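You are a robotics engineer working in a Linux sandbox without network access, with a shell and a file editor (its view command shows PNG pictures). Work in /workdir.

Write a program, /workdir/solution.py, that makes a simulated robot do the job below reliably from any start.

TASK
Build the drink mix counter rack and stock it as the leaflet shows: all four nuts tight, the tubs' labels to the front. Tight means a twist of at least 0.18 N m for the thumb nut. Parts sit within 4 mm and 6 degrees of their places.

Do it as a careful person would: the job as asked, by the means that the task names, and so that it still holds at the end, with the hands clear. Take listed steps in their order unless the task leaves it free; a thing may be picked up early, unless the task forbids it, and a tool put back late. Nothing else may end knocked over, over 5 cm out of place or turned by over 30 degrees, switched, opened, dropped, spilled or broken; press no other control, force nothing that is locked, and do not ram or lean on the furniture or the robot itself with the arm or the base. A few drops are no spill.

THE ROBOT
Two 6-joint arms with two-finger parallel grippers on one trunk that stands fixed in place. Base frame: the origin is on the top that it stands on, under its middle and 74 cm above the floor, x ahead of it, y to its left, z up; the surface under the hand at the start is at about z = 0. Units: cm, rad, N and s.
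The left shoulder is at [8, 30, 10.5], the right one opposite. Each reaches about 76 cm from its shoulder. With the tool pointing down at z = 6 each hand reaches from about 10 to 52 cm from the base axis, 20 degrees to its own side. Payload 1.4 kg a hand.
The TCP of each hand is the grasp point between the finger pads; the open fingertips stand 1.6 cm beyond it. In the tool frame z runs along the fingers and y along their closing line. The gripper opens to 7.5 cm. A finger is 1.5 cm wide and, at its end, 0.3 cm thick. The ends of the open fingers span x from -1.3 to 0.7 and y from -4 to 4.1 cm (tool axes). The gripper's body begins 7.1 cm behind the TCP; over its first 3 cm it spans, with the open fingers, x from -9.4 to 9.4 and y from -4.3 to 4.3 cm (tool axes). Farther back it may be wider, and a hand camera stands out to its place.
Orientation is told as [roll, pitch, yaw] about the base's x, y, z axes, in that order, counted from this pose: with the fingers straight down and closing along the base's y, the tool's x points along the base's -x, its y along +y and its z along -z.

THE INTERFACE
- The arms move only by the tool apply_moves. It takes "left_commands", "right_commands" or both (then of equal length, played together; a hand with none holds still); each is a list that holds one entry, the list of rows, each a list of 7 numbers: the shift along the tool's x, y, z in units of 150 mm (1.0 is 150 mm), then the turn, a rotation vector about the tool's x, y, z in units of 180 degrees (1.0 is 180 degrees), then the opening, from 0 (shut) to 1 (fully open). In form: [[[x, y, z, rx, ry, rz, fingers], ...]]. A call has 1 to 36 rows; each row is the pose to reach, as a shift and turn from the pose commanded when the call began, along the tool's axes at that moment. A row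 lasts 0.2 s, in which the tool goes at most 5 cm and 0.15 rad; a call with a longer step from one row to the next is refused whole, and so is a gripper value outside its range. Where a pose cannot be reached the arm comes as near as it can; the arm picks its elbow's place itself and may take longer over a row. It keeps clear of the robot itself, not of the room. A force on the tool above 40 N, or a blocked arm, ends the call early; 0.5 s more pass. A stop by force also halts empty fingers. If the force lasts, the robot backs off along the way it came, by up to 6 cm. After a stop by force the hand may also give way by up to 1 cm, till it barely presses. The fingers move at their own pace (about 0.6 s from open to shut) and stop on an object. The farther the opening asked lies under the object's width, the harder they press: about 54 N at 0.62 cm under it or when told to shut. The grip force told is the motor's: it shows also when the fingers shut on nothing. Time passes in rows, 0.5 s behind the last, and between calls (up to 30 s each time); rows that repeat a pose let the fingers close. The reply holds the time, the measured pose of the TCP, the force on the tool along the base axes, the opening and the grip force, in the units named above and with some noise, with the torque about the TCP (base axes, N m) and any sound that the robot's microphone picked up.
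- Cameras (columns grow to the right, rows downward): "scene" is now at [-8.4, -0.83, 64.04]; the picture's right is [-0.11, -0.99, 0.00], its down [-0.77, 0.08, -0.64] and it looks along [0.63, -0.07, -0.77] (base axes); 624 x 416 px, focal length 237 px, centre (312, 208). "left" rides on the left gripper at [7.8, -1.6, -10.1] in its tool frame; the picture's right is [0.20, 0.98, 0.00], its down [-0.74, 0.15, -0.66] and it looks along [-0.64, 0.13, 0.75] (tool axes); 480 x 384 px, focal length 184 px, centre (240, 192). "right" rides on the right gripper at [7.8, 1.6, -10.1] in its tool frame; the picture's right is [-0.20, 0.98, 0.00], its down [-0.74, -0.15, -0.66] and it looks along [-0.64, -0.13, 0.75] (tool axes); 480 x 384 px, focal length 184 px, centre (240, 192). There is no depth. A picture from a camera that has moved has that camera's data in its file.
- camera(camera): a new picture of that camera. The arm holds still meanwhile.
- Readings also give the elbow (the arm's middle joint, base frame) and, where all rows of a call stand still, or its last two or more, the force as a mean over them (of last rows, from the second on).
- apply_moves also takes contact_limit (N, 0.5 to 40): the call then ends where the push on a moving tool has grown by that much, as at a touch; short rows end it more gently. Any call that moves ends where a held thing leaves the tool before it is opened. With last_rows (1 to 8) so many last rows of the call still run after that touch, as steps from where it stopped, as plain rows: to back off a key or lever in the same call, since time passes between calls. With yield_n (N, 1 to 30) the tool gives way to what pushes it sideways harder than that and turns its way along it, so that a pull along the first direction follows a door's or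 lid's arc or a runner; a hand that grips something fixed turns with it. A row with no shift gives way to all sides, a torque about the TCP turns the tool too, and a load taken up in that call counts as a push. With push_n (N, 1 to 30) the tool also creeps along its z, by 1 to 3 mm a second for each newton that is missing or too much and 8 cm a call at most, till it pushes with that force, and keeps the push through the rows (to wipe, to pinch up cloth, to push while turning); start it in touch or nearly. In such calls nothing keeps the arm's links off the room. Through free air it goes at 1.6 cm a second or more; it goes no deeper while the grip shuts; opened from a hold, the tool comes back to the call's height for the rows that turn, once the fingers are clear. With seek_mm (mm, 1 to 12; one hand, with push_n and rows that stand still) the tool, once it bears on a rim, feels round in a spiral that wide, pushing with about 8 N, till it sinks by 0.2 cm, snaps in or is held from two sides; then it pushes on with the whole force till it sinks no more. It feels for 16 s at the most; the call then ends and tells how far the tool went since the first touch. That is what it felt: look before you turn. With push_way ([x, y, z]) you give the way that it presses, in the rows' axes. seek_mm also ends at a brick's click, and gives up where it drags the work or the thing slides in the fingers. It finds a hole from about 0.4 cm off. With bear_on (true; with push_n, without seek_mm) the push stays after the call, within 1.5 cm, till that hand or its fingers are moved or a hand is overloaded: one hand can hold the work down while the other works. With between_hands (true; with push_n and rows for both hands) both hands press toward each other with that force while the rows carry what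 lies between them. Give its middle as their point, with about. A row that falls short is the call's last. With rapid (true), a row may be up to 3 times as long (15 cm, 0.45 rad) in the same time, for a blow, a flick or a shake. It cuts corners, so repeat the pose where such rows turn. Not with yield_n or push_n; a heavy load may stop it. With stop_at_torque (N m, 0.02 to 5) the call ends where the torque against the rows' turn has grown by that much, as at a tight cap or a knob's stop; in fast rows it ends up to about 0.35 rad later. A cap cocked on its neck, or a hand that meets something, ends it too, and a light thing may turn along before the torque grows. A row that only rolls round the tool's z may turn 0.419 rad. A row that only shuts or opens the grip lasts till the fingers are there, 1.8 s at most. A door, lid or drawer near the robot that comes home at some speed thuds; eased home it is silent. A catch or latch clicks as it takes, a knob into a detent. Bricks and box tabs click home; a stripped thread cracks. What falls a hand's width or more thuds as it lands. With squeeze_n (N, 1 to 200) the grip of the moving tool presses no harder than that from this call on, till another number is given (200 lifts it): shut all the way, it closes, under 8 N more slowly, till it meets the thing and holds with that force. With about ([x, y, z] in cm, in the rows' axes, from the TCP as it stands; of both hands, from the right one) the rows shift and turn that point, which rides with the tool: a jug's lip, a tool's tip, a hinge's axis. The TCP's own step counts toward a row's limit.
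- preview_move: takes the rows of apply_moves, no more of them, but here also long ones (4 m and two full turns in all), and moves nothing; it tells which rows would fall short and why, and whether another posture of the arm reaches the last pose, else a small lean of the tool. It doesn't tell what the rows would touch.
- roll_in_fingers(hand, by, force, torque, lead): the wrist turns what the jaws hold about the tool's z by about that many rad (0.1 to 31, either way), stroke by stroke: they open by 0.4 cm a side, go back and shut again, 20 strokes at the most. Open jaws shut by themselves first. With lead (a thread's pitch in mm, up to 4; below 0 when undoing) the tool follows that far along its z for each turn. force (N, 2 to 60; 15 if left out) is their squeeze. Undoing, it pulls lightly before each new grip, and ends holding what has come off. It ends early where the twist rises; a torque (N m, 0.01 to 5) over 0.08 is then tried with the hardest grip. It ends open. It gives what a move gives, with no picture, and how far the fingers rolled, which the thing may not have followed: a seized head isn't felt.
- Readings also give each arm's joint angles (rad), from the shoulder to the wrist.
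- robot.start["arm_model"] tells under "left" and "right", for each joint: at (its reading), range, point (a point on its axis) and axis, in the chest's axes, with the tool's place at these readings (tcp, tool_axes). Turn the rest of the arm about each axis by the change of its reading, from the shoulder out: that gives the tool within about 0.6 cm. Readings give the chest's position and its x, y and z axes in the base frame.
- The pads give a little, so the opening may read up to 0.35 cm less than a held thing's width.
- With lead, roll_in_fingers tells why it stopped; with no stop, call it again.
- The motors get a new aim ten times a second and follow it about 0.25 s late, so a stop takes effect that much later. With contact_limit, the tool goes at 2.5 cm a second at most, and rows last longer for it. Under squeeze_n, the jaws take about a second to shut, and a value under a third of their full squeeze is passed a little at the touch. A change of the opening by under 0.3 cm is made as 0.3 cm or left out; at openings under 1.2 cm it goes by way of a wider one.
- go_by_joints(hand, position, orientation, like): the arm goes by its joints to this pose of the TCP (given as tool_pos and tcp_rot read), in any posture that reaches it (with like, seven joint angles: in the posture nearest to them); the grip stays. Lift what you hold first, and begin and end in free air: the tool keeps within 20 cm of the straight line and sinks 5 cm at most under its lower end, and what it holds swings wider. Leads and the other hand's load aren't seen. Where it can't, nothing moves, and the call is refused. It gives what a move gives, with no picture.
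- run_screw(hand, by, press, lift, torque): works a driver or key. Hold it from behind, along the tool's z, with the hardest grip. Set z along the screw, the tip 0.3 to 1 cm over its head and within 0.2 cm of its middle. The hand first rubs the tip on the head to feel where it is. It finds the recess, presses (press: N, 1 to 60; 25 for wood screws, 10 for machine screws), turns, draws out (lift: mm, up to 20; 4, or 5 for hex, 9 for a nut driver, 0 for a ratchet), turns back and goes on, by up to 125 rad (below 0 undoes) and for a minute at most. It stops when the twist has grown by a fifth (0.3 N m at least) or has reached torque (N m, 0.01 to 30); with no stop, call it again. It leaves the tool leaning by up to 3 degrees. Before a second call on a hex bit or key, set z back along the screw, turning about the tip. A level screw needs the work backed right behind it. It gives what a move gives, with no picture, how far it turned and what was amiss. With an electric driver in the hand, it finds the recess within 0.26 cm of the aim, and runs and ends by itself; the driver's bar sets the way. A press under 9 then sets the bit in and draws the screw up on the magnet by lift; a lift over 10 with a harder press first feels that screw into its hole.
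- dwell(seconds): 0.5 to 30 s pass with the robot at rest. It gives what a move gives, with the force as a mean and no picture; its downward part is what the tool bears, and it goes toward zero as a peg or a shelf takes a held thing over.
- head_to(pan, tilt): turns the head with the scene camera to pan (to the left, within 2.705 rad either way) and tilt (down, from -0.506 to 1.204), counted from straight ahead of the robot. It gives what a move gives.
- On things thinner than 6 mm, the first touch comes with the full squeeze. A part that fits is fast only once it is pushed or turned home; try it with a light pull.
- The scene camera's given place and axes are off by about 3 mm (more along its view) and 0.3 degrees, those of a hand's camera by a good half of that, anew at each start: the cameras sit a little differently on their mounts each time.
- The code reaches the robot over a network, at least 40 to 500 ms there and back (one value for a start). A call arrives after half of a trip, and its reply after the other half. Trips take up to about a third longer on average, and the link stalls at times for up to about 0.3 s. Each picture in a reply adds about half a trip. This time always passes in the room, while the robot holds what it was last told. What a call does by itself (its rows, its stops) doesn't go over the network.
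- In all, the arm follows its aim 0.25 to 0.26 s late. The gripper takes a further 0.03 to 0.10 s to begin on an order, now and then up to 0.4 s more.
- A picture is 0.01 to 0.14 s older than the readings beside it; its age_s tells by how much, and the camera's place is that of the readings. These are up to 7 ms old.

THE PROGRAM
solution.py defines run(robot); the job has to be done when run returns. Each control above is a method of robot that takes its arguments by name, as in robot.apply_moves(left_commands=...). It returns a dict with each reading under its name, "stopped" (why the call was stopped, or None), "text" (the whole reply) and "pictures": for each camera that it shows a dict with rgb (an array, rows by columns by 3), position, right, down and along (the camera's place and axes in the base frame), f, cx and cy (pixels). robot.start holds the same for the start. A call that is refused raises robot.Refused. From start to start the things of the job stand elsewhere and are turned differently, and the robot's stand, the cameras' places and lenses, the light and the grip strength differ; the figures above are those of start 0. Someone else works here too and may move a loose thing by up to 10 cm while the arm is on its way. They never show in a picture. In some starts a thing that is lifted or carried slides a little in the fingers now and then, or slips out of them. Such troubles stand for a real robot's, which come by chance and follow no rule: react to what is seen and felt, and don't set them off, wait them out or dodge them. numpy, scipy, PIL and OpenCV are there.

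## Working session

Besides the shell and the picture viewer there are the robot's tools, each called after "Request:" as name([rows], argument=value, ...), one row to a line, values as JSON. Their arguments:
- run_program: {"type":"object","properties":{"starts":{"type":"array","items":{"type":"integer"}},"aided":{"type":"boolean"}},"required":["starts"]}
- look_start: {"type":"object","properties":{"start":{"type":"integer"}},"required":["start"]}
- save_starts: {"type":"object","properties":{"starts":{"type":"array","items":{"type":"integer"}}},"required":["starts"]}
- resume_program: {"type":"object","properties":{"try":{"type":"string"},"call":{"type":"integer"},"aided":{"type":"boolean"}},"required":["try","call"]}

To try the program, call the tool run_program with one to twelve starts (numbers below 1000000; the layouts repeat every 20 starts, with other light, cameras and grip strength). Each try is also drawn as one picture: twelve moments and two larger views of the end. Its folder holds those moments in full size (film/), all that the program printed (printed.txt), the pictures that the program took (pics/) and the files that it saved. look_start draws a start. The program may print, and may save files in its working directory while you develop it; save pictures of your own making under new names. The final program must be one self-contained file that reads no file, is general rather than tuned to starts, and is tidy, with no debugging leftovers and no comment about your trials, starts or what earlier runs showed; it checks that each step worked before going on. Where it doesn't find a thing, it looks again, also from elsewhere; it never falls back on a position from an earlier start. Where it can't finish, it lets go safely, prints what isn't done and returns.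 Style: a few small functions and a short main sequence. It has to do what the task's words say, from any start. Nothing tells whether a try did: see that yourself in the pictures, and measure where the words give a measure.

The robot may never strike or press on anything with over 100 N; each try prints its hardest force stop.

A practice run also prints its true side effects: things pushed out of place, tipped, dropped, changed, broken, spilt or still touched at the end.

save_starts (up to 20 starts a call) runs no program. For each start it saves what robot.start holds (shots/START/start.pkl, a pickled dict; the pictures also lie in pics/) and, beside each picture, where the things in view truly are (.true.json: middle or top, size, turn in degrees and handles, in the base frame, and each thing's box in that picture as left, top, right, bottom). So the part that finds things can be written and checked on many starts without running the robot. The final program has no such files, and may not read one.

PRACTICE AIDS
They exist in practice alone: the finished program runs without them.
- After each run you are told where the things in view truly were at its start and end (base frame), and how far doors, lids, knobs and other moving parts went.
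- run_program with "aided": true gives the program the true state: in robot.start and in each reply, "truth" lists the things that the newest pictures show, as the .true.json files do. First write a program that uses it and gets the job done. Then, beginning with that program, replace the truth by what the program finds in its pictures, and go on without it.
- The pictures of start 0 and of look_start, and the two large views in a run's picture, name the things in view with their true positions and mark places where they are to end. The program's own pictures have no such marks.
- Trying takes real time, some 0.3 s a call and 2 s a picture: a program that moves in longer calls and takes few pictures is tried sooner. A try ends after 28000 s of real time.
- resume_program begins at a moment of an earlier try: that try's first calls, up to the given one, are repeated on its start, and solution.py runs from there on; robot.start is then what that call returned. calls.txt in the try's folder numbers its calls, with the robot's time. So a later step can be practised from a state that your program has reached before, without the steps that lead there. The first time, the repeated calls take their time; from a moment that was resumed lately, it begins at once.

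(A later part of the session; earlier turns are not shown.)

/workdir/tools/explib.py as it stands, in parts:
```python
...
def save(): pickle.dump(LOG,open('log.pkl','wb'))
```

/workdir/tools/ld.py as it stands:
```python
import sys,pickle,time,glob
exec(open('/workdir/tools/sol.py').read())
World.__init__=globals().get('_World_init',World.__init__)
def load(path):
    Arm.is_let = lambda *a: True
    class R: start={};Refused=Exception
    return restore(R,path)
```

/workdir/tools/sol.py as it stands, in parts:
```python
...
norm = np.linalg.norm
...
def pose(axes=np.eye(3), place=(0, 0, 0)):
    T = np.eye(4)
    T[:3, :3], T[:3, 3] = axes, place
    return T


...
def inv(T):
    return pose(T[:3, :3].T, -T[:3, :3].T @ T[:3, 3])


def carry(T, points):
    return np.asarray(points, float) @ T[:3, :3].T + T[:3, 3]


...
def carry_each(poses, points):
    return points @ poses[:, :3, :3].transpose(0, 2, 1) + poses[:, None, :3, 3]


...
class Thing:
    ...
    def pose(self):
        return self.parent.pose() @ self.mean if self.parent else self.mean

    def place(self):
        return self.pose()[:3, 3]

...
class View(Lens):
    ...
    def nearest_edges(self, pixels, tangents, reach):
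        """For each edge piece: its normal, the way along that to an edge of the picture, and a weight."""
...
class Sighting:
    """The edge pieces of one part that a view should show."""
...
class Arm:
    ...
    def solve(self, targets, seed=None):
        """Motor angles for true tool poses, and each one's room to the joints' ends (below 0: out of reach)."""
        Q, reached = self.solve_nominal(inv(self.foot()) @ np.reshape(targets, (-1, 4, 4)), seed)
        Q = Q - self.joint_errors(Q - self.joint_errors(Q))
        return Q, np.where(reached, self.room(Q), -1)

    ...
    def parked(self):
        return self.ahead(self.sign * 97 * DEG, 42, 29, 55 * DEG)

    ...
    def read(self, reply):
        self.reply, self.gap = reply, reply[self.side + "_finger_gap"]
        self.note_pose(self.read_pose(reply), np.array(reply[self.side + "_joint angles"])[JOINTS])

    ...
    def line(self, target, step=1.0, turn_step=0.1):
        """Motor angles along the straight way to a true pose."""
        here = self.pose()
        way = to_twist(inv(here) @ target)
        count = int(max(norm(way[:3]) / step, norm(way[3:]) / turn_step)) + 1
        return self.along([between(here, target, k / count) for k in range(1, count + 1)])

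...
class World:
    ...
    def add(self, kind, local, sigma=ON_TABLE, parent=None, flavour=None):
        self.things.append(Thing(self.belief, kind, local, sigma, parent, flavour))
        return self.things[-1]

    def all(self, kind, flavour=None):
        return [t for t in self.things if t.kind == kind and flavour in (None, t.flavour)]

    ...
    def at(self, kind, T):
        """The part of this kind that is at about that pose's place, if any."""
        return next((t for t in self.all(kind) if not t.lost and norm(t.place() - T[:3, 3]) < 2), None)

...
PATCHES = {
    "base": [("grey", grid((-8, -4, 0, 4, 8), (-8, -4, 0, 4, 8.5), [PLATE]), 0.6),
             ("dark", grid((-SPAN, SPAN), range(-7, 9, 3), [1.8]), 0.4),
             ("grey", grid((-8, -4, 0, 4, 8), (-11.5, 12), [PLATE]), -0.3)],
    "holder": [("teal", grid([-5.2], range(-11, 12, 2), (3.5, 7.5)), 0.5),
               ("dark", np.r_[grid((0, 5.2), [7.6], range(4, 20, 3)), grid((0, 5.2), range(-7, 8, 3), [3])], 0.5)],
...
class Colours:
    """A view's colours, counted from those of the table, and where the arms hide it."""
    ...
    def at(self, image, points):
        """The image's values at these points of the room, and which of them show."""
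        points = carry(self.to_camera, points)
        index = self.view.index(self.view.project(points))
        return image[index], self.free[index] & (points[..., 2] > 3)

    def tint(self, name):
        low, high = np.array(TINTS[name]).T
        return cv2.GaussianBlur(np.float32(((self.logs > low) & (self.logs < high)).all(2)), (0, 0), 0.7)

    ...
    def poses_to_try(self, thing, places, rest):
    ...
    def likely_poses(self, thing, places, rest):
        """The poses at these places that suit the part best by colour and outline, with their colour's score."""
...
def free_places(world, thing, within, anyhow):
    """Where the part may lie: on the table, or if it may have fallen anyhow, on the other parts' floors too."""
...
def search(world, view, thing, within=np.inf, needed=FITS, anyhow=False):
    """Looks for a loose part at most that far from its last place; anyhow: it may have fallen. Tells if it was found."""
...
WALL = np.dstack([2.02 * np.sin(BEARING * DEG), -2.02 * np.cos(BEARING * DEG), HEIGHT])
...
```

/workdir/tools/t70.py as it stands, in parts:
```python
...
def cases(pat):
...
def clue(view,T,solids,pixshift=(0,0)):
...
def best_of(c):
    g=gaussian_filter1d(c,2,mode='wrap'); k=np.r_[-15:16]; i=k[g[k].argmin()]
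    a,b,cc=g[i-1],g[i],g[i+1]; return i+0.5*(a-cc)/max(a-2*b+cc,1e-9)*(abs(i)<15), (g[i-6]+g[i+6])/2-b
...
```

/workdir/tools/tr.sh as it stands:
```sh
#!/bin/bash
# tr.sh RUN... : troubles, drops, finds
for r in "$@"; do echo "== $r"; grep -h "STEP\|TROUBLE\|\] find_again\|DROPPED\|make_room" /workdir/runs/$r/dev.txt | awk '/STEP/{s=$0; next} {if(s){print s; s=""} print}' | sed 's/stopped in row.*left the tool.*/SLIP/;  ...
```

View /workdir/view/sc.png

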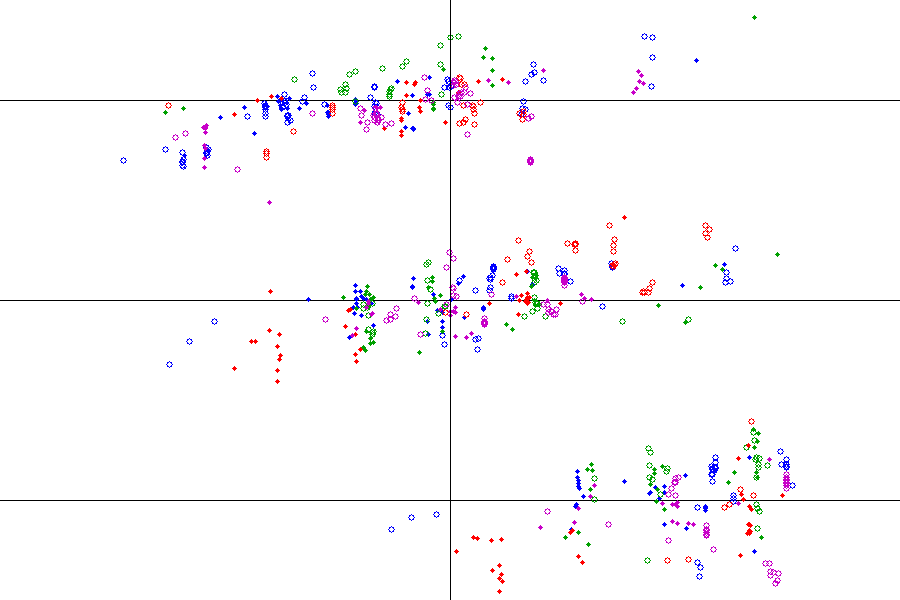

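```bash
cd /workdir; cat > tools/t75.py <<'EOF'
import sys; sys.path.insert(0,'/workdir/tools')
from t70 import *
R=[];best=[]
for f,view,solids,t,placed,fl,err in cases('/workdir/runs/043_start13?/r*.pkl'):
    s=Sighting(view,t,solids,np.zeros((0,4)))
    if s.count<15: continue
    n,way,w=view.nearest_edges(s.pixels,s.tangents,2.5)
    d=norm(s.points,axis=1)
    if np.mean((w>0)&(abs(way)<0.8))<0.6 or d.mean()>24: continue
    radial=s.middles*[1,1,0]/norm(s.middles[:,:2],axis=1)[:,None]
    jr=np.einsum('ni,nij,nj->n',n,s.flow[:,:,:3],radial); jz=np.einsum('ni,ni->n',n,s.flow[:,:,2])
    for m,h,a,b,c,e in zip(s.middles,s.halves,jr,jz,way,w):
        if e>0.3: R.append((m[2],abs(h[2])>0,a,b,c,fl=='lemon'))
    best.append((d.mean()-10*s.count/60,f,s.pixels.mean(0),view.rgb))
R=np.array(R,float)
for fl in (0,1):
  for z,v in sorted({(round(r[0],2),r[1]) for r in R}):
    m=R[(abs(R[:,0]-z)<.01)&(R[:,1]==v)&(R[:,5]==fl)]
    if v: print(fl,'wall z',z,len(m),'dr',np.percentile(m[:,4]/m[:,2],[25,50,75]).round(3))
    else: print(fl,'rim z',z,len(m),np.linalg.lstsq(m[:,2:4],m[:,4],rcond=None)[0].round(3))
best.sort(key=lambda b:b[0]); ims=[]; seen=set()
for _,f,p,rgb in best:
    key=(f.split('/')[-2],int(f[-7:-4])//8)
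    x,y=p.astype(int)
    if key in seen or not(55<x<425 and 55<y<329): continue
    seen.add(key); ims.append(cv2.resize(rgb[y-55:y+55,x-55:x+55,::-1],None,fx=3,fy=3,interpolation=cv2.INTER_CUBIC))
    if len(ims)==6: break
cv2.imwrite('/workdir/view/tb.png',np.vstack([np.hstack(ims[:3]),np.hstack(ims[3:])]))
EOF
python3 tools/t75.py
```

```text
0 rim z 0.0 1670 [-0.    0.03]
0 wall z 0.44 381 dr [-0.03  0.02  0.07]
0 wall z 1.33 426 dr [-0.02  0.03  0.1 ]
0 wall z 2.22 440 dr [-0.02  0.02  0.07]
0 wall z 3.11 426 dr [-0.02  0.01  0.06]
0 wall z 4.0 256 dr [-0.02  0.02  0.06]
0 wall z 4.73 343 dr [-0.07 -0.03  0.01]
0 wall z 5.32 347 dr [-0.03  0.    0.04]
0 wall z 5.91 351 dr [-0.01  0.01  0.04]
0 rim z 6.2 5091 [-0.01 -0.01]
1 rim z 0.0 1497 [0.   0.02]
1 wall z 0.44 406 dr [-0.03  0.01  0.06]
1 wall z 1.33 594 dr [-0.02  0.02  0.08]
1 wall z 2.22 597 dr [-0.02  0.01  0.06]
1 wall z 3.11 605 dr [-0.02  0.01  0.06]
1 wall z 4.0 504 dr [-0.02  0.02  0.07]
1 wall z 4.73 421 dr [-0.08 -0.03  0.01]
1 wall z 5.32 422 dr [-0.02  0.01  0.06]
1 wall z 5.91 423 dr [-0.01  0.02  0.05]
1 rim z 6.2 5184 [ 0.01 -0.01]
```

View /workdir/view/tb.png

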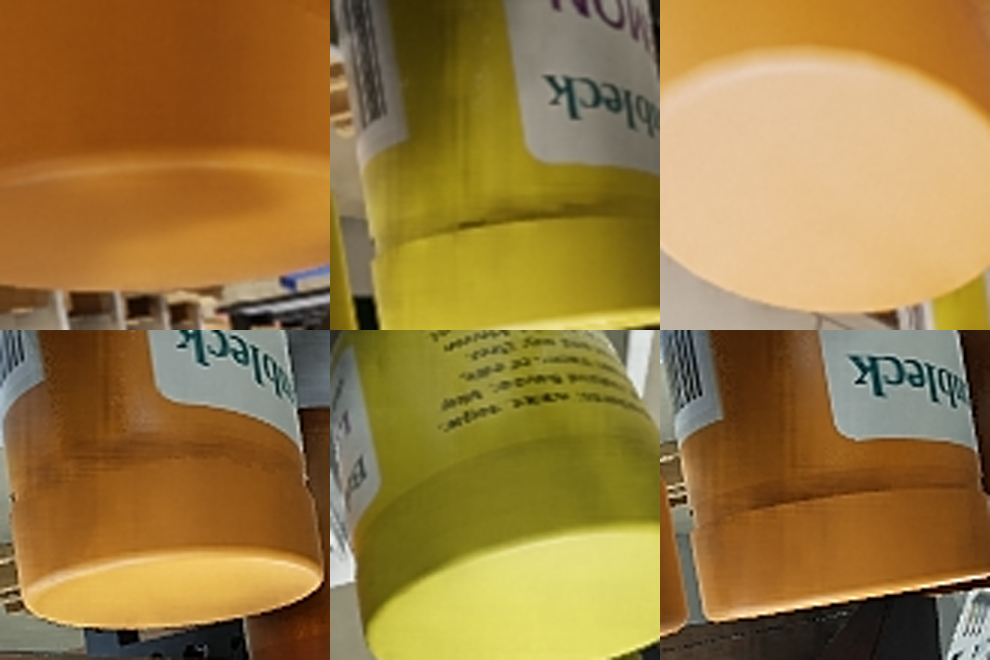

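```bash
cd /workdir; cat > tools/t76.py <<'EOF'
import sys; sys.path.insert(0,'/workdir/tools')
import t70; from t70 import *
C=[]
for f,view,solids,t,placed,fl,err in cases('/workdir/runs/043_start13?/r*.pkl'):
    s=Sighting(view,t,solids,np.zeros((0,4)))
    if s.count<15: continue
    n,way,w=view.nearest_edges(s.pixels,s.tangents,2)
    if np.mean((w>0)&(abs(way)<0.8))<0.55: continue
    sh=np.zeros(2)
    for _ in range(4):
        ww=w/(1+((way-n@sh)/0.5)**2); sh=np.linalg.solve(n.T*ww@n+0.3*np.eye(2),n.T*ww@way)
    row=[]
    for r in (2.02,2.06,2.10,2.14):
        t70.WALL=WALL*[r/2.02,r/2.02,1]
        for p in ((0,0),sh):
            c=clue(view,t.T,solids,p); row.append(best_of(c[0]) if c else (0,0))
    eye=carry(inv(t.T),view.owner.T[:3,3])-[0,0,2.5]
    C.append((norm(eye),*np.array(row)[:,0],row[0][1]))
C=np.array(C); np.save('/tmp/t76.npy',C)
for lo,hi in ((0,12),(12,16),(16,22),(22,40),(0,40)):
    m=C[(C[:,-1]>1)&(C[:,0]>lo)&(C[:,0]<hi)]; print(lo,hi,len(m),np.sqrt((m[:,1:-1]**2).mean(0)).round(2),np.percentile(abs(m[:,1:-1]),95,axis=0).round(1))
EOF
python3 tools/t76.py
```

```text
0 12 21 [2.93 2.89 2.36 2.3  2.04 1.94 1.95 1.8 ] [5.6 5.5 4.4 4.3 3.4 3.2 3.  2.9]
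12 16 209 [1.97 2.07 1.7  1.81 1.62 1.73 1.75 1.84] [4.4 4.7 4.  4.1 3.5 3.5 3.5 3.3]
16 22 234 [2.13 1.97 2.05 1.88 2.06 1.89 2.15 1.97] [3.7 3.3 3.6 3.1 3.5 3.1 3.5 3.2]
22 40 205 [2.38 2.35 2.2  2.16 2.1  2.06 2.08 2.03] [4.8 4.8 4.9 5.  4.8 5.2 5.  5.3]
0 40 669 [2.19 2.16 2.01 1.97 1.95 1.9  2.   1.94] [4.6 4.6 4.3 4.2 3.9 3.9 3.9 3.7]
```

```bash
cd /workdir; awk '/STEP check_rack/{f=1} f' runs/044_start1026/dev.txt | cut -c1-260 | head -40; tools/tr.sh 044_start1021 | head -30
```

```text
[906 1959s] STEP check_rack
[910 1980s]   o312 left d0.01,0.02 fit 891/935 sign:44:0.41 tub:39:0.85 tub:32:0.97 tub:35:0.66 tub:36:0.86 tub:38:0.76 tub:20:0.85 sign[ 1.25 -0.18 -0.44] y2 t1.2/3 tub[0.98 0.44 0.07] y-1 t0.5/0 tub[1.03 0.39 0.06] y-3 t0.7/0 tub[0.82 0.44 0.17] y1 t2.2/0 tu
[915 2001s]   o313 right d0.04,0.12 fit 649/694 sign:45:0.33 tub:24:0.88 tub:38:0.82 tub:26:0.69 tub:31:0.97 tub:25:1.00 tub:39:0.95 sign[ 1.25 -0.18 -0.44] y2 t1.2/3 tub[1.02 0.42 0.07] y-1 t0.5/0 tub[1.   0.41 0.06] y-3 t0.7/0 tub[0.8  0.44 0.18] y1 t1.9/0 t
[915 2001s] inspect sign@[31.48  4.   16.66]
[920 2022s]   o314 left d0.02,0.06 fit 99/265 sign:126:0.24 sign[ 1.25 -0.18 -0.44] y2 t1.2/3 base[1.05 0.42 0.04] y-1 t0.2/0
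[920 2022s] search base@[23.45  4.43  0.04] 13
[920 2022s]   -> False
[925 2045s]   o315 right d0.02,0.05 fit 431/545 sign:114:0.31 sign[ 1.25 -0.18 -0.44] y2 t1.2/3 base[1.05 0.42 0.04] y-1 t0.2/0
[925 2045s] search base@[23.45  4.43  0.04] 13
[925 2045s]   -> False
[925 2045s] TROUBLE check_rack the sign is not at its place 
[925 2045s] recover
[925 2045s] find_again sign@[31.48  4.   16.66]
[925 2045s] stands_in_slot sign@[31.48  4.   16.66]
[930 2069s]   o316 left d0.04,0.11 fit 317/355 sign:126:0.98 sign[ 1.66 -0.12 -0.21] y1 t4.1/3 base[1.05 0.42 0.04] y-1 t0.2/0
[930 2069s]   -> True
[932 2072s]   o317 left d0.03,0.13 fit 863/863 tub:40:0.72 tub:36:0.83 tub:41:0.80 tub:34:0.88 tub:42:0.93 tub:41:0.76 tub[0.99 0.43 0.07] y-1 t0.4/0 tub[0.98 0.39 0.06] y-3 t0.6/0 tub[0.88 0.46 0.13] y5 t0.4/0 tub[0.96 0.33 0.07] y1 t0.2/0 tub[0.95 0.41 0.13]
[937 2095s]   o318 right d0.04,0.16 fit 733/733 tub:37:0.73 tub:35:0.83 tub:33:0.82 tub:30:1.00 tub:29:0.93 tub:37:0.84 tub[0.97 0.44 0.07] y-1 t0.3/0 tub[0.99 0.4  0.06] y-3 t0.6/0 tub[0.94 0.44 0.12] y4 t0.6/0 tub[1.   0.32 0.07] y1 t0.2/0 tub[0.97 0.42 0.04
[937 2095s]    check sign False [ 0.11  0.48  0.43 -1.43  3.51  0.2 ]
[937 2095s]    check lemon tub True [ 0.04  0.13  0.02 -0.3  -0.07  1.42]
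[937 2095s]    check orange tub True [-0.16  0.04 -0.01  0.55  0.2  -2.15]
[937 2095s]    check lemon tub True [-0.07  0.02  0.06  0.31  0.45  0.54]
[937 2095s]    check orange tub True [ 0.08  0.09 -0.01 -0.15  0.18 -0.12]
[937 2095s] inspect lemon tub@[26.2  -1.03 11.65]
[939 2099s]   o319 right d0.03,0.09 fit 410/410 tub:41:0.93 tub[1.06 0.44 0.06] y4 t1.7/0 base[1.05 0.42 0.04] y-1 t0.2/0
[939 2099s]    check lemon tub True [0.1  0.01 0.02 0.65 1.58 5.57]
[939 2099s]    check orange tub True [-0.09  0.22 -0.03  0.49  1.04  5.22]
[939 2099s] fit_sign
[939 2099s]    plan 0.55 ('right', 50)
[939 2099s] close_in right sign@[31.81  4.25 16.99]
[942 2107s]   o320 right d0.03,0.10 fit 528/562 sign:116:0.84 sign[ 1.26 -0.15 -0.14] y0 t4.8/3 base[1.05 0.42 0.04] y-1 t0.2/0
[944 2110s]   o321 right d0.01,0.02 fit 461/472 sign:89:0.72 sign[ 1.27 -0.07 -0.1 ] y0 t4.6/3 base[1.05 0.42 0.04] y-1 t0.2/0
[950 2118s]   o322 right d0.04,0.10 fit 321/321 sign:34:0.71 sign[ 1.07  0.25 -0.01] y-1 t3.6/4 base[1.05 0.42 0.04] y-1 t0.2/0
[950 2118s] carry_over right sign@[31.43  4.41 19.3 ] 0
[950 2118s]    ROUTE sign len 6 corners 2 z 19 22 max 22 mean 20.5 tilt 5 5 clear 0.7 cpu 0.0
[952 2121s]   o323 right d0.06,0.13 fit 237/237 sign:34:0.85 sign[1.16 0.37 0.06] y0 t6.7/7 base[1.05 0.42 0.04] y-1 t0.2/0
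[954 2131s] enter right sign@[31.38  5.19 23.19]
[956 2132s]   o324 left d0.01,0.06 fit 454/454 sign:73:0.92 sign[1.13 0.24 0.1 ] y-0 t7.0/7 base[1.05 0.42 0.04] y-1 t0.2/0
[957 2132s]   o325 right d0.05,0.14 fit 273/273 sign:34:0.91 sign[1.11 0.32 0.13] y-1 t7.0/7 base[1.05 0.42 0.04] y-1 t0.2/0
[960 2137s]    hover [0.14 0.01 0.58] [-0.08  0.11  0.61 -0.08  0.19  0.15]
== 044_start1021
[4 18s] STEP look_around
[71 224s] TROUBLE look_around not all parts are to be found 
[138 435s] TROUBLE look_around not all parts are to be found 
[290 777s] STEP fit_frame -1
[295 796s] TROUBLE fit_frame the frame has been moved 
[338 855s] STEP fit_shelf lower
[345 875s] TROUBLE fit_shelf the shelf has been moved 
[485 1099s] STEP stock upper 0
[500 1144s] DROPPED tub 27/59 [ 34.72 -25.37 21.27] 0.0
[501 1145s] find_again lemon tub@[ 34.81 -25.35 15.44]
[555 1293s] STEP stock upper 1
[572 1347s] DROPPED tub 3/31 [ 51.95 -33.87 10.71] 0.02
[573 1348s] find_again lemon tub@[ 50.84 -34.32 4.55]
[596 1400s] DROPPED tub 19/30 [ 43.32 -36.56 9.8 ] 0.0
[597 1401s] find_again lemon tub@[ 42.41 -36.81 3.81]
[647 1481s] STEP stock upper -1
[647 1481s] make_room lemon tub@[ 55.89 -17.61 0.46]
[651 1501s] TROUBLE stock neither hand can take the lemon tub to its place 
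[653 1505s] make_room lemon tub@[ 56.9 -18.27 0.95]
[676 1544s] TROUBLE stock neither hand can take the lemon tub to its place 
[676 1544s] make_room lemon tub@[ 58. -17.44 0.81]
[695 1579s] TROUBLE stock neither hand can take the lemon tub to its place 
[695 1579s] make_room lemon tub@[ 57.41 -17.78 0.18]
[697 1586s] find_again lemon tub@[ 57.41 -17.78 0.18]
[726 1648s] TROUBLE stock neither hand can take the lemon tub to its place 
[766 1736s] TROUBLE stock the lemon tub has been moved 
[841 1874s] STEP stock lower 1
[878 1969s] TROUBLE stock the orange tub does not sit right 
```

```bash
cd /workdir; sed -n 1,75p src/g_steps.py
```

```text
# ---------------------------------------------------------------- the steps

def swing_aside(world):
    """Takes the arms out of the head's view, high over whatever stands on the table."""
    for arm in world.arms:
        if not arm.is_parked():
            arm.slide(arm.ahead(arm.bearing(arm.pose()[:3, 3]), 24, 22, 32 * DEG), 3)
            arm.travel(arm.solve([arm.ahead(arm.sign * 80 * DEG, 24, 24, 36 * DEG), arm.parked()])[0], 3.8)


def look_around(world):
    """Finds the parts, and calibrates both arms by them."""
    for arm in world.arms:
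        world.park(arm)
    missing, base = survey(world, [t for t in world.things if t.missing]), world.the("base")
    if base.lost or world.the("holder").lost:
        raise Trouble("the base or the frames are not to be found")
    colours = Colours(world, world.view(world.head))
    if colours.front_shows(base) < 0:
        base.put(None, base.pose() @ turn(z=np.pi), ON_TABLE)
    find_bounds(world, colours)
    for arm in world.arms:
        calibrate(world, arm)
    if missing and sweep(world, missing):
        raise Trouble("not all parts are to be found")
    for thing in sorted(world.things, key=lambda t: t.place()[1])[::-1]:
        if not thing.parent and not thing.confirmed:
            look_at(world, thing)
    world.surveyed = True


def stud_top(side, level):
    """In the base's frame."""
    y, z = STEPS[level]
    return np.array([side * SPAN, CHANNEL_Y + y, PLATE + z + STUD])


BASE_LEVERS = np.array([1, 1, 14])


def base_gaps(world, ways, without):
    """How near the base comes to anything at these (x, y, yaw)."""
    points = SHAPES["base"].middles[SHAPES["base"].middles[:, 2] < 1.2][::2]
    balls = np.array([carry(planar(*way), points) for way in ways])
    return world.gaps(np.pad(balls, ((0, 0), (0, 0), (0, 1))), without)


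def turning_room(world, sites, side, level):
    """For each site of the rack, through how many degrees a hand could turn the nut on that stud."""
    yaws = np.arange(-170, -5, 10) if level == "lower" else np.arange(-155, -20, 10)
    tools = np.array([touching(stud_top(side, level), 0, yaw, 0) for yaw in yaws])
    counts = []
    for arm in world.arms:
        Q, room = arm.solve(sites[:, None] @ tools)
        good = room > 0.04
        if good.any():
            good[good] = world.clearance(arm, Q[good], 3.4, world.things, bare=True, cap=1.0) > 0.35
        counts.append(good.reshape(len(sites), -1).sum(1))
    return 10 * np.max(counts, axis=0)


RACK_FILLING = Shape([[(-12.5, 12.5), (y - 2.8, y + 2.8), (PLATE, PLATE + z + 2)] for y, z in STEPS.values()]
                     + [[(-12.5, 12.5), (SLOT_Y, SLOT_Y + 0.5), (SLOT_BOTTOM, SLOT_BOTTOM + SIGN_HEIGHT)]], spacing=20)


@contextlib.contextmanager
def as_if_built(world, site):
    """Lets the planning take it that the built rack has this pose."""
    parts = world.all("base") + world.all("frame")
    before = [(part.parent, part.mean) for part in parts]
    for part, local in zip(parts, [np.eye(4), *map(channel, (-1, 1))]):
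        part.parent, part.mean = None, site @ local
    world.fixtures["rack"] = RACK_FILLING, site
```

```bash
cd /workdir; awk '/STEP fit_sign/{f=1} /STEP stock upper 0/{exit} f' runs/044_start1026/dev.txt | cut -c1-200 | tail -14; grep -n "sign:" runs/044_start1026/dev.txt | awk -F'fit ' '{print $1, $2}' | cut -c1-110 | sed -n '22,40p'; sed -n '/STEP look_around/,/TROUBLE/p' runs/044_start1021/dev.txt | grep -v "fit " | cut -c1-120 | head -50
```

```text
[396 760s]    step  [-0.03  0.3   0.07  0.48  0.25  0.1 ]
[398 764s]   o140 right d0.01,0.01 fit 732/732 sign:103:0.93 sign[1.24 0.63 0.02] y-0 t2.5/2 base[1.04 0.41 0.04] y-0 t0.2/0
[399 764s]   o141 left d0.04,0.13 fit 306/306 sign:21:0.81 sign[1.34 0.6  0.05] y-0 t2.4/2 base[1.04 0.4  0.04] y-0 t0.2/0
[399 764s]    step  [ 0.6   0.26  1.16  0.88 -2.49 -0.07]
[399 764s]    holding  hand yaw -91 pitch 52
[399 764s] let_go left sign@[31.59  4.06 17.25] base@[23.43  4.41  0.04]
[400 766s]    opened  1.12
[401 768s]    backed 
[402 768s]   o142 right d0.01,0.03 fit 590/720 sign:130:0.35 sign[ 1.04  0.66 -0.55] y-0 t0.0/3 base[1.04 0.4  0.04] y-0 t0.2/0
[402 768s] search base@[23.43  4.41  0.04] 13
[402 768s]   -> False
[403 768s]   o143 left d0.01,0.03 fit 431/445 sign:113:0.73 sign[ 1.27  0.7  -0.53] y1 t1.5/3 base[1.04 0.4  0.04] y-0 t0.2/0
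[403 768s]    end   [-0.02  0.15  0.02 -1.4  -0.4   1.04] True 180
[403 768s] CHECKPOINT fit_sign
332:[396 760s]   o139 left d0.03,0.10  298/309 sign:21:0.90 sign[1.4  0.57 0.06] y-0 t4.3/4 base[1.04 0.41 0.0
334:[398 764s]   o140 right d0.01,0.01  732/732 sign:103:0.93 sign[1.24 0.63 0.02] y-0 t2.5/2 base[1.04 0.41 0
335:[399 764s]   o141 left d0.04,0.13  306/306 sign:21:0.81 sign[1.34 0.6  0.05] y-0 t2.4/2 base[1.04 0.4  0.0
341:[402 768s]   o142 right d0.01,0.03  590/720 sign:130:0.35 sign[ 1.04  0.66 -0.55] y-0 t0.0/3 base[1.04 0.4
344:[403 768s]   o143 left d0.01,0.03  431/445 sign:113:0.73 sign[ 1.27  0.7  -0.53] y1 t1.5/3 base[1.04 0.4  
391:[450 901s]   o154 right d0.00,0.03  839/902 sign:53:0.34 
452:[529 1131s]   o172 left d0.00,0.02  259/467 shelf:135:0.44 sign:73:0.27 tub:35:0.77 tub[1.06 0.37 0.14] y-
455:[534 1137s]   o174 left d0.00,0.01  235/430 shelf:125:0.54 sign:70:0.30 tub:19:0.84 tub[1.13 0.46 0.1 ] y-
458:[537 1140s]   o176 left d0.00,0.02  361/431 sign:70:0.29 tub:18:0.83 tub[1.01 0.45 0.16] y-2 t0.4/1 base[1
461:[540 1143s]   o178 left d0.00,0.01  359/429 sign:70:0.30 tub:18:0.89 tub[1.13 0.38 0.15] y-3 t0.2/2 base[1
464:[543 1146s]   o180 left d0.00,0.02  361/431 sign:70:0.30 tub:19:0.84 tub[1.08 0.4  0.08] y-2 t0.4/2 base[1
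467:[546 1149s]   o182 left d0.00,0.01  360/430 sign:70:0.30 tub:18:0.89 tub[1.14 0.42 0.11] y-2 t0.3/2 base[1
470:[549 1152s]   o184 left d0.00,0.02  362/431 sign:69:0.26 tub:19:0.79 tub[1.11 0.48 0.15] y-2 t0.3/2 base[1
477:[553 1157s]   o186 left d0.01,0.03  372/446 sign:74:0.30 tub:24:0.79 tub[0.81 0.53 0.08] y-2 t0.1/0 base[1
478:[554 1157s]   o187 right d0.03,0.10  297/362 sign:65:0.26 tub:27:0.81 tub[1.23 0.4  0.01] y-2 t1.0/0 base[
481:[558 1172s]   o188 left d0.05,0.14  366/475 frame:49:0.39 sign:60:0.18 tub:39:0.77 tub[1.25 0.42 0.06] y-2
488:[564 1195s]   o189 right d0.04,0.08  924/993 sign:69:0.13 tub:40:0.80 tub[1.23 0.45 0.06] y-3 t1.3/0 base[
493:[572 1208s]   o192 right d0.03,0.04  747/822 sign:75:0.15 tub:32:0.75 tub[1.13 0.43 0.04] y-3 t0.3/0 base[
509:[587 1234s]   o200 right d0.03,0.11  846/915 sign:69:0.14 tub:43:0.79 tub[0.92 0.45 0.07] y-3 t0.3/0 base[
[4 18s] STEP look_around
[6 19s] search base@[0. 0. 0.]
[6 19s]   -> True
[6 19s] search holder@[0. 0. 0.]
[6 19s]   -> True
[6 19s] search shelf@[0. 0. 0.]
[6 19s]   -> True
[6 19s] search shelf@[0. 0. 0.]
[6 19s]   -> True
[6 19s] search lemon tub@[0. 0. 0.]
[6 19s]   -> True
[6 19s] search orange tub@[0. 0. 0.]
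[6 19s]   -> True
[6 19s] search lemon tub@[0. 0. 0.]
[6 19s]   -> True
[6 19s] search orange tub@[0. 0. 0.]
[6 19s]   -> True
[6 19s] search lemon tub@[0. 0. 0.]
[6 19s]   -> False
[6 19s] search orange tub@[0. 0. 0.]
[6 19s]   -> True
[6 19s] search nut@[0. 0. 0.]
[6 19s]   -> True
[6 19s] search nut@[0. 0. 0.]
[6 19s]   -> True
[6 19s] search nut@[0. 0. 0.]
[6 19s]   -> True
[6 19s] search nut@[0. 0. 0.]
[6 19s]   -> True
[8 27s] search lemon tub@[0. 0. 0.]
[8 27s]   -> False
[10 30s] search lemon tub@[0. 0. 0.]
[10 30s]   -> False
[11 30s] calibrate left
[26 74s] calibrate right
[42 130s] sweep
[42 130s] search_near
[46 148s] search lemon tub@[0. 0. 0.]
[46 148s]   -> False
[46 148s] search_near
[48 154s] search lemon tub@[0. 0. 0.]
[48 154s]   -> False
[48 154s] search_near
[52 168s] search lemon tub@[0. 0. 0.]
[52 168s]   -> False
[52 168s] search_near
[54 172s] search lemon tub@[0. 0. 0.]
[54 172s]   -> False
[54 172s] search_near
[56 178s] search lemon tub@[0. 0. 0.]
```

```bash
cd /workdir; awk '/STEP fit_sign/{f=1} /STEP stock upper 0/{exit} f' runs/044_start1026/dev.txt | grep -E "hover|down|step" | cut -c1-200; grep -E "^\[(39[0-9]) " runs/044_start1026/moves.txt | cut -c1-220; ls runs/044_start1021/pics | head -8; cat tools/t24.py; python3 - <<'EOF'
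import cv2,glob
f=sorted(glob.glob('/workdir/runs/044_start1021/pics/*scene.png'))
print(f[:8]); im=cv2.imread(f[1]); cv2.imwrite('/workdir/view/a.png',cv2.resize(im[40:300,180:560],None,fx=2.6,fy=2.6,interpolation=cv2.INTER_CUBIC))
EOF
```

```text
[364 729s]    hover [-0.21 -0.    0.64] [ 0.08 -0.24  0.64 -0.19 -0.07 -0.15]
[367 730s]    down  [ 0.01 -0.05  0.24] [ 0.09  0.05  0.33  1.23 -0.53  0.1 ]
[374 739s]    hover [ 0.22 -0.08  0.35] [ 0.12  0.18  0.37  0.2  -0.17 -0.22]
[377 741s]    down  [ 0.27 -0.   -0.56] [-0.07  0.29 -0.55  0.59 -0.03  0.07]
[384 750s]    hover [ 0.15 -0.06  0.53] [ 0.12  0.17  0.3   0.84 -1.21 -0.02]
[387 751s]    down  [ 0.26 -0.02 -0.74] [-0.05  0.25 -0.33  0.05  2.24  0.01]
[390 754s]    step  [-0.17  0.26 -0.23 -0.07  0.19 -0.06]
[393 757s]    step  [ 0.02  0.25  0.13  0.5   0.3  -0.02]
[396 760s]    step  [-0.03  0.3   0.07  0.48  0.25  0.1 ]
[399 764s]    step  [ 0.6   0.26  1.16  0.88 -2.49 -0.07]
[391 757s] l n2 at[31.2   6.33 23.34] tilt53.8 cmd-meas[-0.19  0.08  0.02] dq[-0.3 -0.6  0.9 -0.5 -1.   0.4] F[4.6, -0.8, 1.4] T[0.08, -0.05, -0.03] gap0.3 
[394 760s] l n3 at[31.3   7.45 23.22] tilt54.2 cmd-meas[-0.29  0.21 -0.05] dq[-0.2 -0.4  0.5  0.5 -0.7 -0.2] F[4.1, -2.5, 2.3] T[0.09, -0.04, -0.01] gap0.3 
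[397 764s] l n4 at[31.22  6.49 23.08] tilt52.0 cmd-meas[-0.07  0.21 -1.13] dq[ 0.6  1.1  0.1  1.3  2.2 -0.1] F[1.1, 2.1, 1.7] T[-0.2, 0.0, 0.0] gap0.3 
000_left.json
000_left.png
000_right.json
000_right.png
000_scene.json
000_scene.png
008_scene.json
008_scene.png
import sys,pickle,time,glob
exec(open('/workdir/tools/sol.py').read())
World.__init__=_World_init
for d in sorted(glob.glob(sys.argv[1])):
    L=pickle.load(open(d+'/log.pkl','rb'))
    class R:
        start=L[0];k=1
        def head_to(**k): pass
        def camera(camera): R.k+=1;return L[R.k]
    w=World(R);t0=time.time()
    for a in w.arms: a.read(L[1])
    expect_parts(w); miss=survey(w,[t for t in w.things if t.missing])
    TL=truth_list(L[2]['truth']+L[3]['truth']+L[4]['truth'])
    es=[]
    for t in w.things:
        if not t.lost and t.kind in('tub','nut','shelf','base'):
            es.append(min([norm(T[:2,3]-t.place()[:2]) for k,fl,T,e in TL if k==t.kind and fl==t.flavour]+[99]))
    print(d[-3:],R.k-1,[str(m) for m in miss],np.round(es,1),round(time.time()-t0,1))
['/workdir/runs/044_start1021/pics/000_scene.png', '/workdir/runs/044_start1021/pics/008_scene.png', '/workdir/runs/044_start1021/pics/011_scene.png', '/workdir/runs/044_start1021/pics/013_scene.png', '/workdir/runs/044_start1021/pics/014_scene.png', '/workdir/runs/044_start1021/pics/100_scene.png', '/workdir/runs/044_start1021/pics/102_scene.png', '/workdir/runs/044_start1021/pics/104_scene.png']
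```

View /workdir/view/a.png

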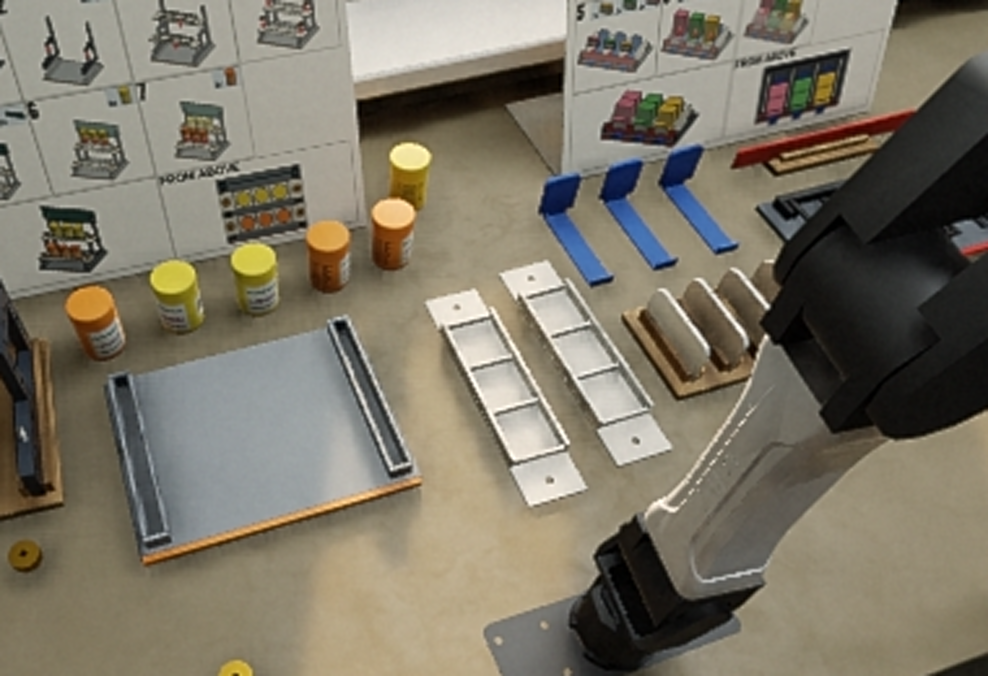

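```bash
cd /workdir; cat > tools/t77.py <<'EOF'
exec(open('/workdir/tools/ld.py').read())
import json
from PIL import Image
def pic(path):
    j=json.load(open(path+'.json')); j['rgb']=np.array(Image.open(path+'.png').convert('RGB')); return j
if __name__=='__main__':
    w=load('/workdir/runs/044_start1021/state_look_around.pkl')
    print([(str(t),t.place().round(1)) for t in w.all('tub')], w.right_end, w.fixtures['leaflet'][1][:3,3])
    tub=min(w.all('tub'),key=lambda t:t.place()[1]); T0=tub.pose()
    for a in w.arms: a.q=a.solve(a.parked())[0][0]
    for n in ('008','011','013'):
        view=w.head.view(pic(f'/workdir/runs/044_start1021/pics/{n}_scene'))
        tub.missing=True; C=Colours(w,view)
        places=free_places(w,tub,np.inf,False); print('near',norm(places-T0[:3,3],axis=1).min())
        for name,points,weight in PATCHES['lemon']:
            P=C.poses_to_try(tub,T0[None,:3,3],np.eye(4)); print(C.at(C.logs,carry_each(P,points))[0][0].mean(0),C.at(C.tint(name),carry_each(P,points))[0].mean())
        for g,s in C.likely_poses(tub,places,np.eye(4)): print('  ',g[:3,3],round(s,2))
        print(search(w,view,tub),tub.place())
EOF
python3 tools/t77.py 2>&1 | head -60
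```

```text
[('lemon tub', array([48.4, -4.5, -0. ])), ('orange tub', array([47.5,  3.7, -0. ])), ('lemon tub', array([ 48.2, -12.3,   0. ])), ('orange tub', array([ 49. , -20.2,  -0. ])), ('lemon tub', array([ 57.7, -32.2,   0. ])), ('orange tub', array([ 50. , -27.5,  -0. ]))] -47.260114783566046 [54.5  -4.95  0.  ]
near 0.24535385158597836
[ 0.17 -1.23 -0.01] 0.31448734
[-0.01 -0.13  0.69] 0.00029068143
[ 0.01 -0.02  0.09] 0.0
   [ 52.2 -12.6   0. ] 0.51
   [ 58.2 -32.4   0. ] 0.33
   [51.6 -4.8  0. ] 0.71
   [45.  -4.2  0. ] 0.42
   [ 45.  -11.4   0. ] 0.34
   [ 50.4 -14.4   0. ] 0.4
False [ 57.72 -32.19   0.  ]
near 0.24535385158597836
[ 0.15 -1.14 -0.08] 0.4627791
[-0.02 -0.14  0.6 ] 0.0014828437
[ 0.01 -0.04 -0.01] 5.6717963e-06
   [ 51.6 -12.6   0. ] 0.68
   [ 58.2 -32.4   0. ] 0.36
   [51.6 -4.2  0. ] 0.7
   [45.  -4.2  0. ] 0.42
   [ 54.6 -31.2   0. ] 0.31
False [ 57.72 -32.19   0.  ]
near 0.24535385158597836
[ 0.19 -1.29 -0.07] 0.34289187
[-0.02 -0.13  0.69] 0.0012199323
[ 0.01 -0.03  0.1 ] 0.0
   [ 58.2 -32.4   0. ] 0.33
   [ 51.6 -13.2   0. ] 0.68
   [51.6 -4.8  0. ] 0.68
   [45.  -4.2  0. ] 0.41
   [ 49.8 -15.    0. ] 0.31
False [ 57.72 -32.19   0.  ]
```

```bash
cd /workdir; cat > tools/t78.py <<'EOF'
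exec(open('/workdir/tools/t77.py').read().split("if __name__")[0])
R=[]
for d in sorted(glob.glob('/workdir/runs/04[0-4]_start*')):
    try: w=load(d+'/state_look_around.pkl')
    except Exception as e: continue
    for a in w.arms: a.q=a.solve(a.parked())[0][0]
    f=sorted(glob.glob(d+'/pics/*_scene.png'))[1][:-4]
    view=w.head.view(pic(f)); C=Colours(w,view)
    for t in w.all('tub'):
        P=C.poses_to_try(t,t.place()[None],np.eye(4))
        for k in (0,1):
            v,sh=C.at(C.logs,carry_each(P,PATCHES['lemon'][k][1]))
            if sh.all(): R.append((int(d.split('start')[1]),t.flavour=='lemon',k,*np.median(v[0],axis=0)))
R=np.array(R); np.save('/tmp/t78.npy',R); print(len(R))
im=np.full((500,900,3),255,np.uint8)
P=lambda rg,bg:(int(150+rg*600),int(40-bg*220))
for rg in np.arange(-.2,1.1,.1): cv2.line(im,P(rg,.1),P(rg,-2),(220,)*3); cv2.putText(im,f'{rg:.1f}',P(rg,.1),0,.4,(0,0,0))
for bg in np.arange(0,-2.1,-.25): cv2.line(im,P(-.2,bg),P(1.1,bg),(220,)*3); cv2.putText(im,f'{bg:.2f}',P(-.24,bg),0,.4,(0,0,0))
for r in R: cv2.circle(im,P(r[3],r[4]),3,(0,160,0) if r[1] else (0,0,255),1 if r[2] else -1)
cv2.imwrite('/workdir/view/sc.png',im)
EOF
python3 tools/t78.py
```

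```text
384
```

View /workdir/view/sc.png

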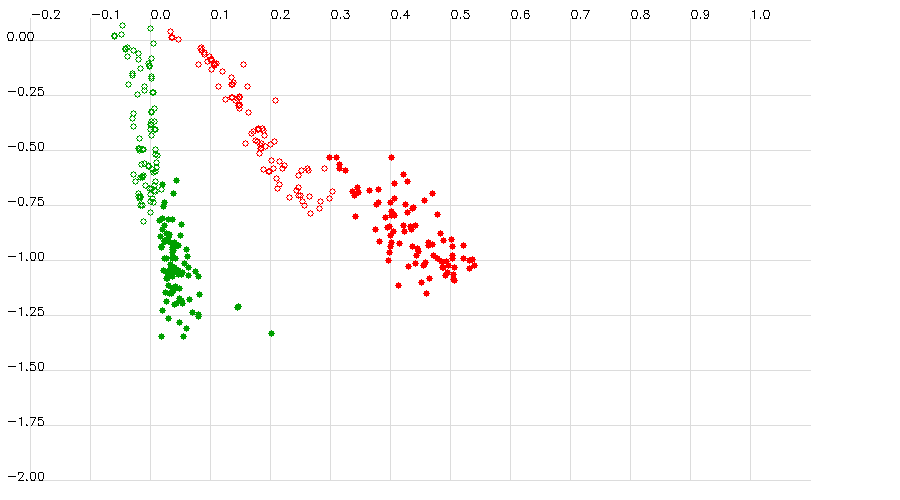

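```bash
cd /workdir; awk '/\[596 1400s\] DROPPED/{f=1} /\[651 1501s\] TROUBLE/{exit} f' runs/044_start1021/dev.txt | grep -v ROUTE | cut -c1-170 | head -24;  awk '/\[596 1400s\] DROPPED/{f=1} /\[651 1501s\] TROUBLE/{exit} f' runs/044_start1021/dev.txt | grep -E "close_in|look_at|make_room|TROUBLE|STEP"|cut -c1-150; awk '/\[695 1579s\] make_room/{f=1} /\[766 1736s\] TROUBLE/{exit} f' runs/044_start1021/dev.txt | grep -v " fit " | cut -c1-120 | head -40
```

```text
[596 1400s] DROPPED tub 19/30 [ 43.32 -36.56   9.8 ] 0.0
[596 1400s] TROUBLE stock the right arm was stopped on its way: the held thing left the tool (on purpose) 
[596 1400s] recover
[597 1401s] find_again lemon tub@[ 42.41 -36.81   3.81]
[597 1401s] stands_in_slot lemon tub@[ 42.41 -36.81   3.81]
[597 1401s]   -> False
[597 1401s] search_near True
[599 1404s]   o221 right d0.01,0.08 fit 499/499  
[599 1404s] search lemon tub@[ 42.41 -36.81   3.81]
[599 1404s]   -> True
[599 1404s] search_near True
[601 1409s]   o222 right d0.01,0.05 fit 527/585 base:58:0.48 
[601 1409s] search lemon tub@[ 42.69 -37.     0.05]
[601 1409s]   -> True
[601 1409s] stock upper 1
[601 1409s] look_at lemon tub@[ 42.7  -36.95   0.07]
[603 1414s]   o223 right d0.04,0.12 fit 197/197 tub:52:0.90 tub[-0.3   0.01 -0.01] y-4 t0.8/0 base[-0.48  0.12  0.05] y-0 t0.2/0
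[603 1414s]    plan 1.17 ('right', 30)
[603 1414s] close_in right lemon tub@[ 42.72 -36.95  -0.01]
[606 1421s]   o224 right d0.04,0.11 fit 89/89 tub:52:0.67 tub[-0.34  0.02 -0.01] y-1 t0.6/0 base[-0.48  0.12  0.05] y-0 t0.2/0
[608 1424s]   o225 right d0.04,0.11 fit 61/61 tub:50:0.70 tub[-0.34  0.01  0.01] y0 t0.5/0 base[-0.48  0.12  0.05] y-0 t0.2/0
[614 1432s]   o226 right d0.00,0.00 fit 35/35 tub:35:0.71 tub[-0.4  -0.09 -0.02] y-1 t0.2/0 base[-0.48  0.12  0.05] y-0 t0.2/0
[614 1432s] carry_over right lemon tub@[ 42.49 -37.1    2.48] 0
[617 1442s]   o227 right d0.01,0.05 fit 636/636 tub:33:0.67 tub[-0.39  0.2   0.06] y0 t1.5/2 base[-0.48  0.12  0.05] y-0 t0.2/0
[596 1400s] TROUBLE stock the right arm was stopped on its way: the held thing left the tool (on purpose) 
[601 1409s] look_at lemon tub@[ 42.7  -36.95   0.07]
[603 1414s] close_in right lemon tub@[ 42.72 -36.95  -0.01]
[647 1481s] STEP stock upper -1
[647 1481s] make_room lemon tub@[ 55.89 -17.61   0.46]
[647 1481s] look_at lemon tub@[ 55.89 -17.61   0.46]
[695 1579s] make_room lemon tub@[ 57.41 -17.78   0.18]
[695 1579s] look_at lemon tub@[ 57.41 -17.78   0.18]
[697 1586s] search lemon tub@[ 57.41 -17.78   0.18] 13 True
[697 1586s]   -> False
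[697 1586s] find_again lemon tub@[ 57.41 -17.78   0.18]
[697 1586s] stands_in_slot lemon tub@[ 57.41 -17.78   0.18]
[697 1586s]   -> False
[697 1586s] search_near True
[699 1590s] search lemon tub@[ 57.41 -17.78   0.18]
[699 1590s]   -> False
[699 1590s] search_near True
[701 1594s] search lemon tub@[ 57.41 -17.78   0.18]
[701 1594s]   -> False
[705 1606s] search lemon tub@[ 57.41 -17.78   0.18]
[705 1606s]   -> True
[705 1606s] search_near True
[707 1612s] search lemon tub@[ 34.38 -29.     2.  ]
[707 1612s]   -> True
[707 1612s] move_on_table nut@[ 31.96 -25.38   0.02] right
[707 1612s] close_in right nut@[ 31.96 -25.38   0.02]
[710 1621s] search nut@[ 31.96 -25.38   0.02] 2
[710 1621s]   -> True
[718 1632s] carry_over right nut@[ 32.03 -25.33   2.55]
[718 1632s]    ROUTE nut len 60 corners 5 z 3 4 max 6 mean 5.0 tilt 9 0 clear 3.3 cpu 0.7
[723 1645s]    holding  hand yaw 60 pitch 1
[723 1645s] let_go right nut@[35.97 -5.02 -0.11]
[724 1646s]    opened  3.19
[725 1648s]    backed 
[726 1648s] TROUBLE stock neither hand can take the lemon tub to its place 
[726 1648s] recover
[726 1648s] stock upper -1
[726 1648s]    plan inf staging 5.57 ('right', array([ 34.  , -41.26,   2.02]), 89)
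[726 1648s] move_on_table lemon tub@[ 34.38 -28.98   2.  ] right
[726 1648s] close_in right lemon tub@[ 34.38 -28.98   2.  ]
[736 1672s] carry_over right lemon tub@[ 34.69 -28.74   4.61]
[736 1672s]    ROUTE tub len 36 corners 3 z 3 3 max 6 mean 4.0 tilt 8 2 clear 3.6 cpu 0.3
[740 1683s]    holding TRUE [ 12.59 -29.45 -12.6 ] yaw 5.0 tilt 88 hand yaw -89 pitch 28
[740 1683s] let_go right lemon tub@[ 33.96 -41.36   2.03]
[741 1685s]    opened TRUE [ 12.59 -29.55 -12.6 ] yaw 4.0 tilt 89 4.97
[742 1687s]    backed TRUE [ 12.59 -29.55 -12.6 ] yaw 4.0 tilt 89
```

```bash
cd /workdir; awk '/\[500 1144s\] DROPPED/{f=1} /\[596 1400s\] DROPPED/{exit} f' runs/044_start1021/dev.txt | grep -vE " fit |ROUTE|CALL|TEXT|stands_in|hover|down|floor" | cut -c1-130 | head -64
```

```text
[500 1144s] DROPPED tub 27/59 [ 34.72 -25.37  21.27] 0.0
[500 1144s] TROUBLE stock the right arm was stopped on its way: the held thing left the tool (on purpose) 
[500 1144s] recover
[501 1145s] find_again lemon tub@[ 34.81 -25.35  15.44]
[501 1145s]   -> False
[501 1145s] search_near True
[503 1148s] search lemon tub@[ 34.81 -25.35  15.44]
[503 1148s]   -> True
[503 1148s] search_near True
[505 1156s] search lemon tub@[ 45.58 -13.4    1.82]
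[505 1156s]   -> False
[505 1156s] search_near True
[507 1163s] search lemon tub@[ 34.81 -25.34  15.43]
[507 1163s]   -> False
[510 1172s] search lemon tub@[ 34.81 -25.34  15.43]
[510 1172s]   -> True
[510 1172s] search_near True
[512 1179s] search lemon tub@[ 34.08 -28.73   2.23]
[512 1179s]   -> False
[515 1187s] search lemon tub@[ 34.82 -25.35  15.44]
[515 1187s]   -> True
[515 1187s] search_near True
[517 1194s] search lemon tub@[ 34.47 -28.91   1.95]
[517 1194s]   -> False
[517 1194s] search_near True
[521 1214s] search lemon tub@[ 34.81 -25.35  15.44]
[521 1214s]   -> True
[521 1214s] search_near True
[525 1233s] search lemon tub@[43.88 -9.74  0.64]
[525 1233s]   -> True
[525 1233s] stock upper 0
[525 1233s] look_at lemon tub@[ 46.97 -10.69   2.02]
[527 1239s] search lemon tub@[ 46.97 -10.69   2.02] 13 True
[527 1239s]   -> True
[527 1239s]    plan 0.83 ('right', 50)
[527 1239s] close_in right lemon tub@[ 48.43 -12.4   -0.05]
[536 1253s] carry_over right lemon tub@[ 48.03 -12.55   1.68] 0
[541 1279s] enter right lemon tub@[21.53 -3.48 15.72]
[551 1288s]    holding TRUE [0.1 0.  0. ] yaw -92.0 tilt 0 hand yaw 12 pitch 50
[551 1288s] let_go right lemon tub@[21.7  -3.21 11.71] base@[18.72 -3.18  0.05]
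[552 1291s]    opened TRUE [0.1 0.  0. ] yaw -92.0 tilt 0 4.97
[553 1293s]    backed TRUE [0.1 0.  0. ] yaw -92.0 tilt 0
[555 1293s] search lemon tub@[ 47.41 -12.62   2.6 ] 13 True
[555 1293s]   -> False
[555 1293s]    end   [-0.09  0.02  0.04  0.02  0.21 -0.4 ] True 0
[555 1293s] STEP stock upper 1
[555 1293s] stock upper 1
[555 1293s]    plan 3.79 staging 2.17 ('right', array([ 42.  , -35.26,   0.  ]), 0)
[555 1293s] move_on_table lemon tub@[ 57.74 -32.19   0.  ] right
[557 1313s] close_in right lemon tub@[ 57.74 -32.19   0.  ]
[561 1326s] search lemon tub@[ 47.41 -12.61   2.6 ] 13 True
[561 1326s]   -> True
[570 1339s] carry_over right lemon tub@[ 57.62 -32.08   2.64]
[572 1347s] DROPPED tub 3/31 [ 51.95 -33.87  10.71] 0.02
[572 1347s] TROUBLE stock the right arm was stopped on its way: the held thing left the tool (on purpose) 
[572 1347s] recover
[573 1348s] find_again lemon tub@[ 50.84 -34.32   4.55]
[573 1348s]   -> False
[573 1348s] search_near True
[575 1351s] search lemon tub@[ 50.84 -34.32   4.55]
[575 1351s]   -> True
[575 1351s] search_near True
[577 1355s] search lemon tub@[ 53.84 -34.1   -0.  ]
[577 1355s]   -> True
```

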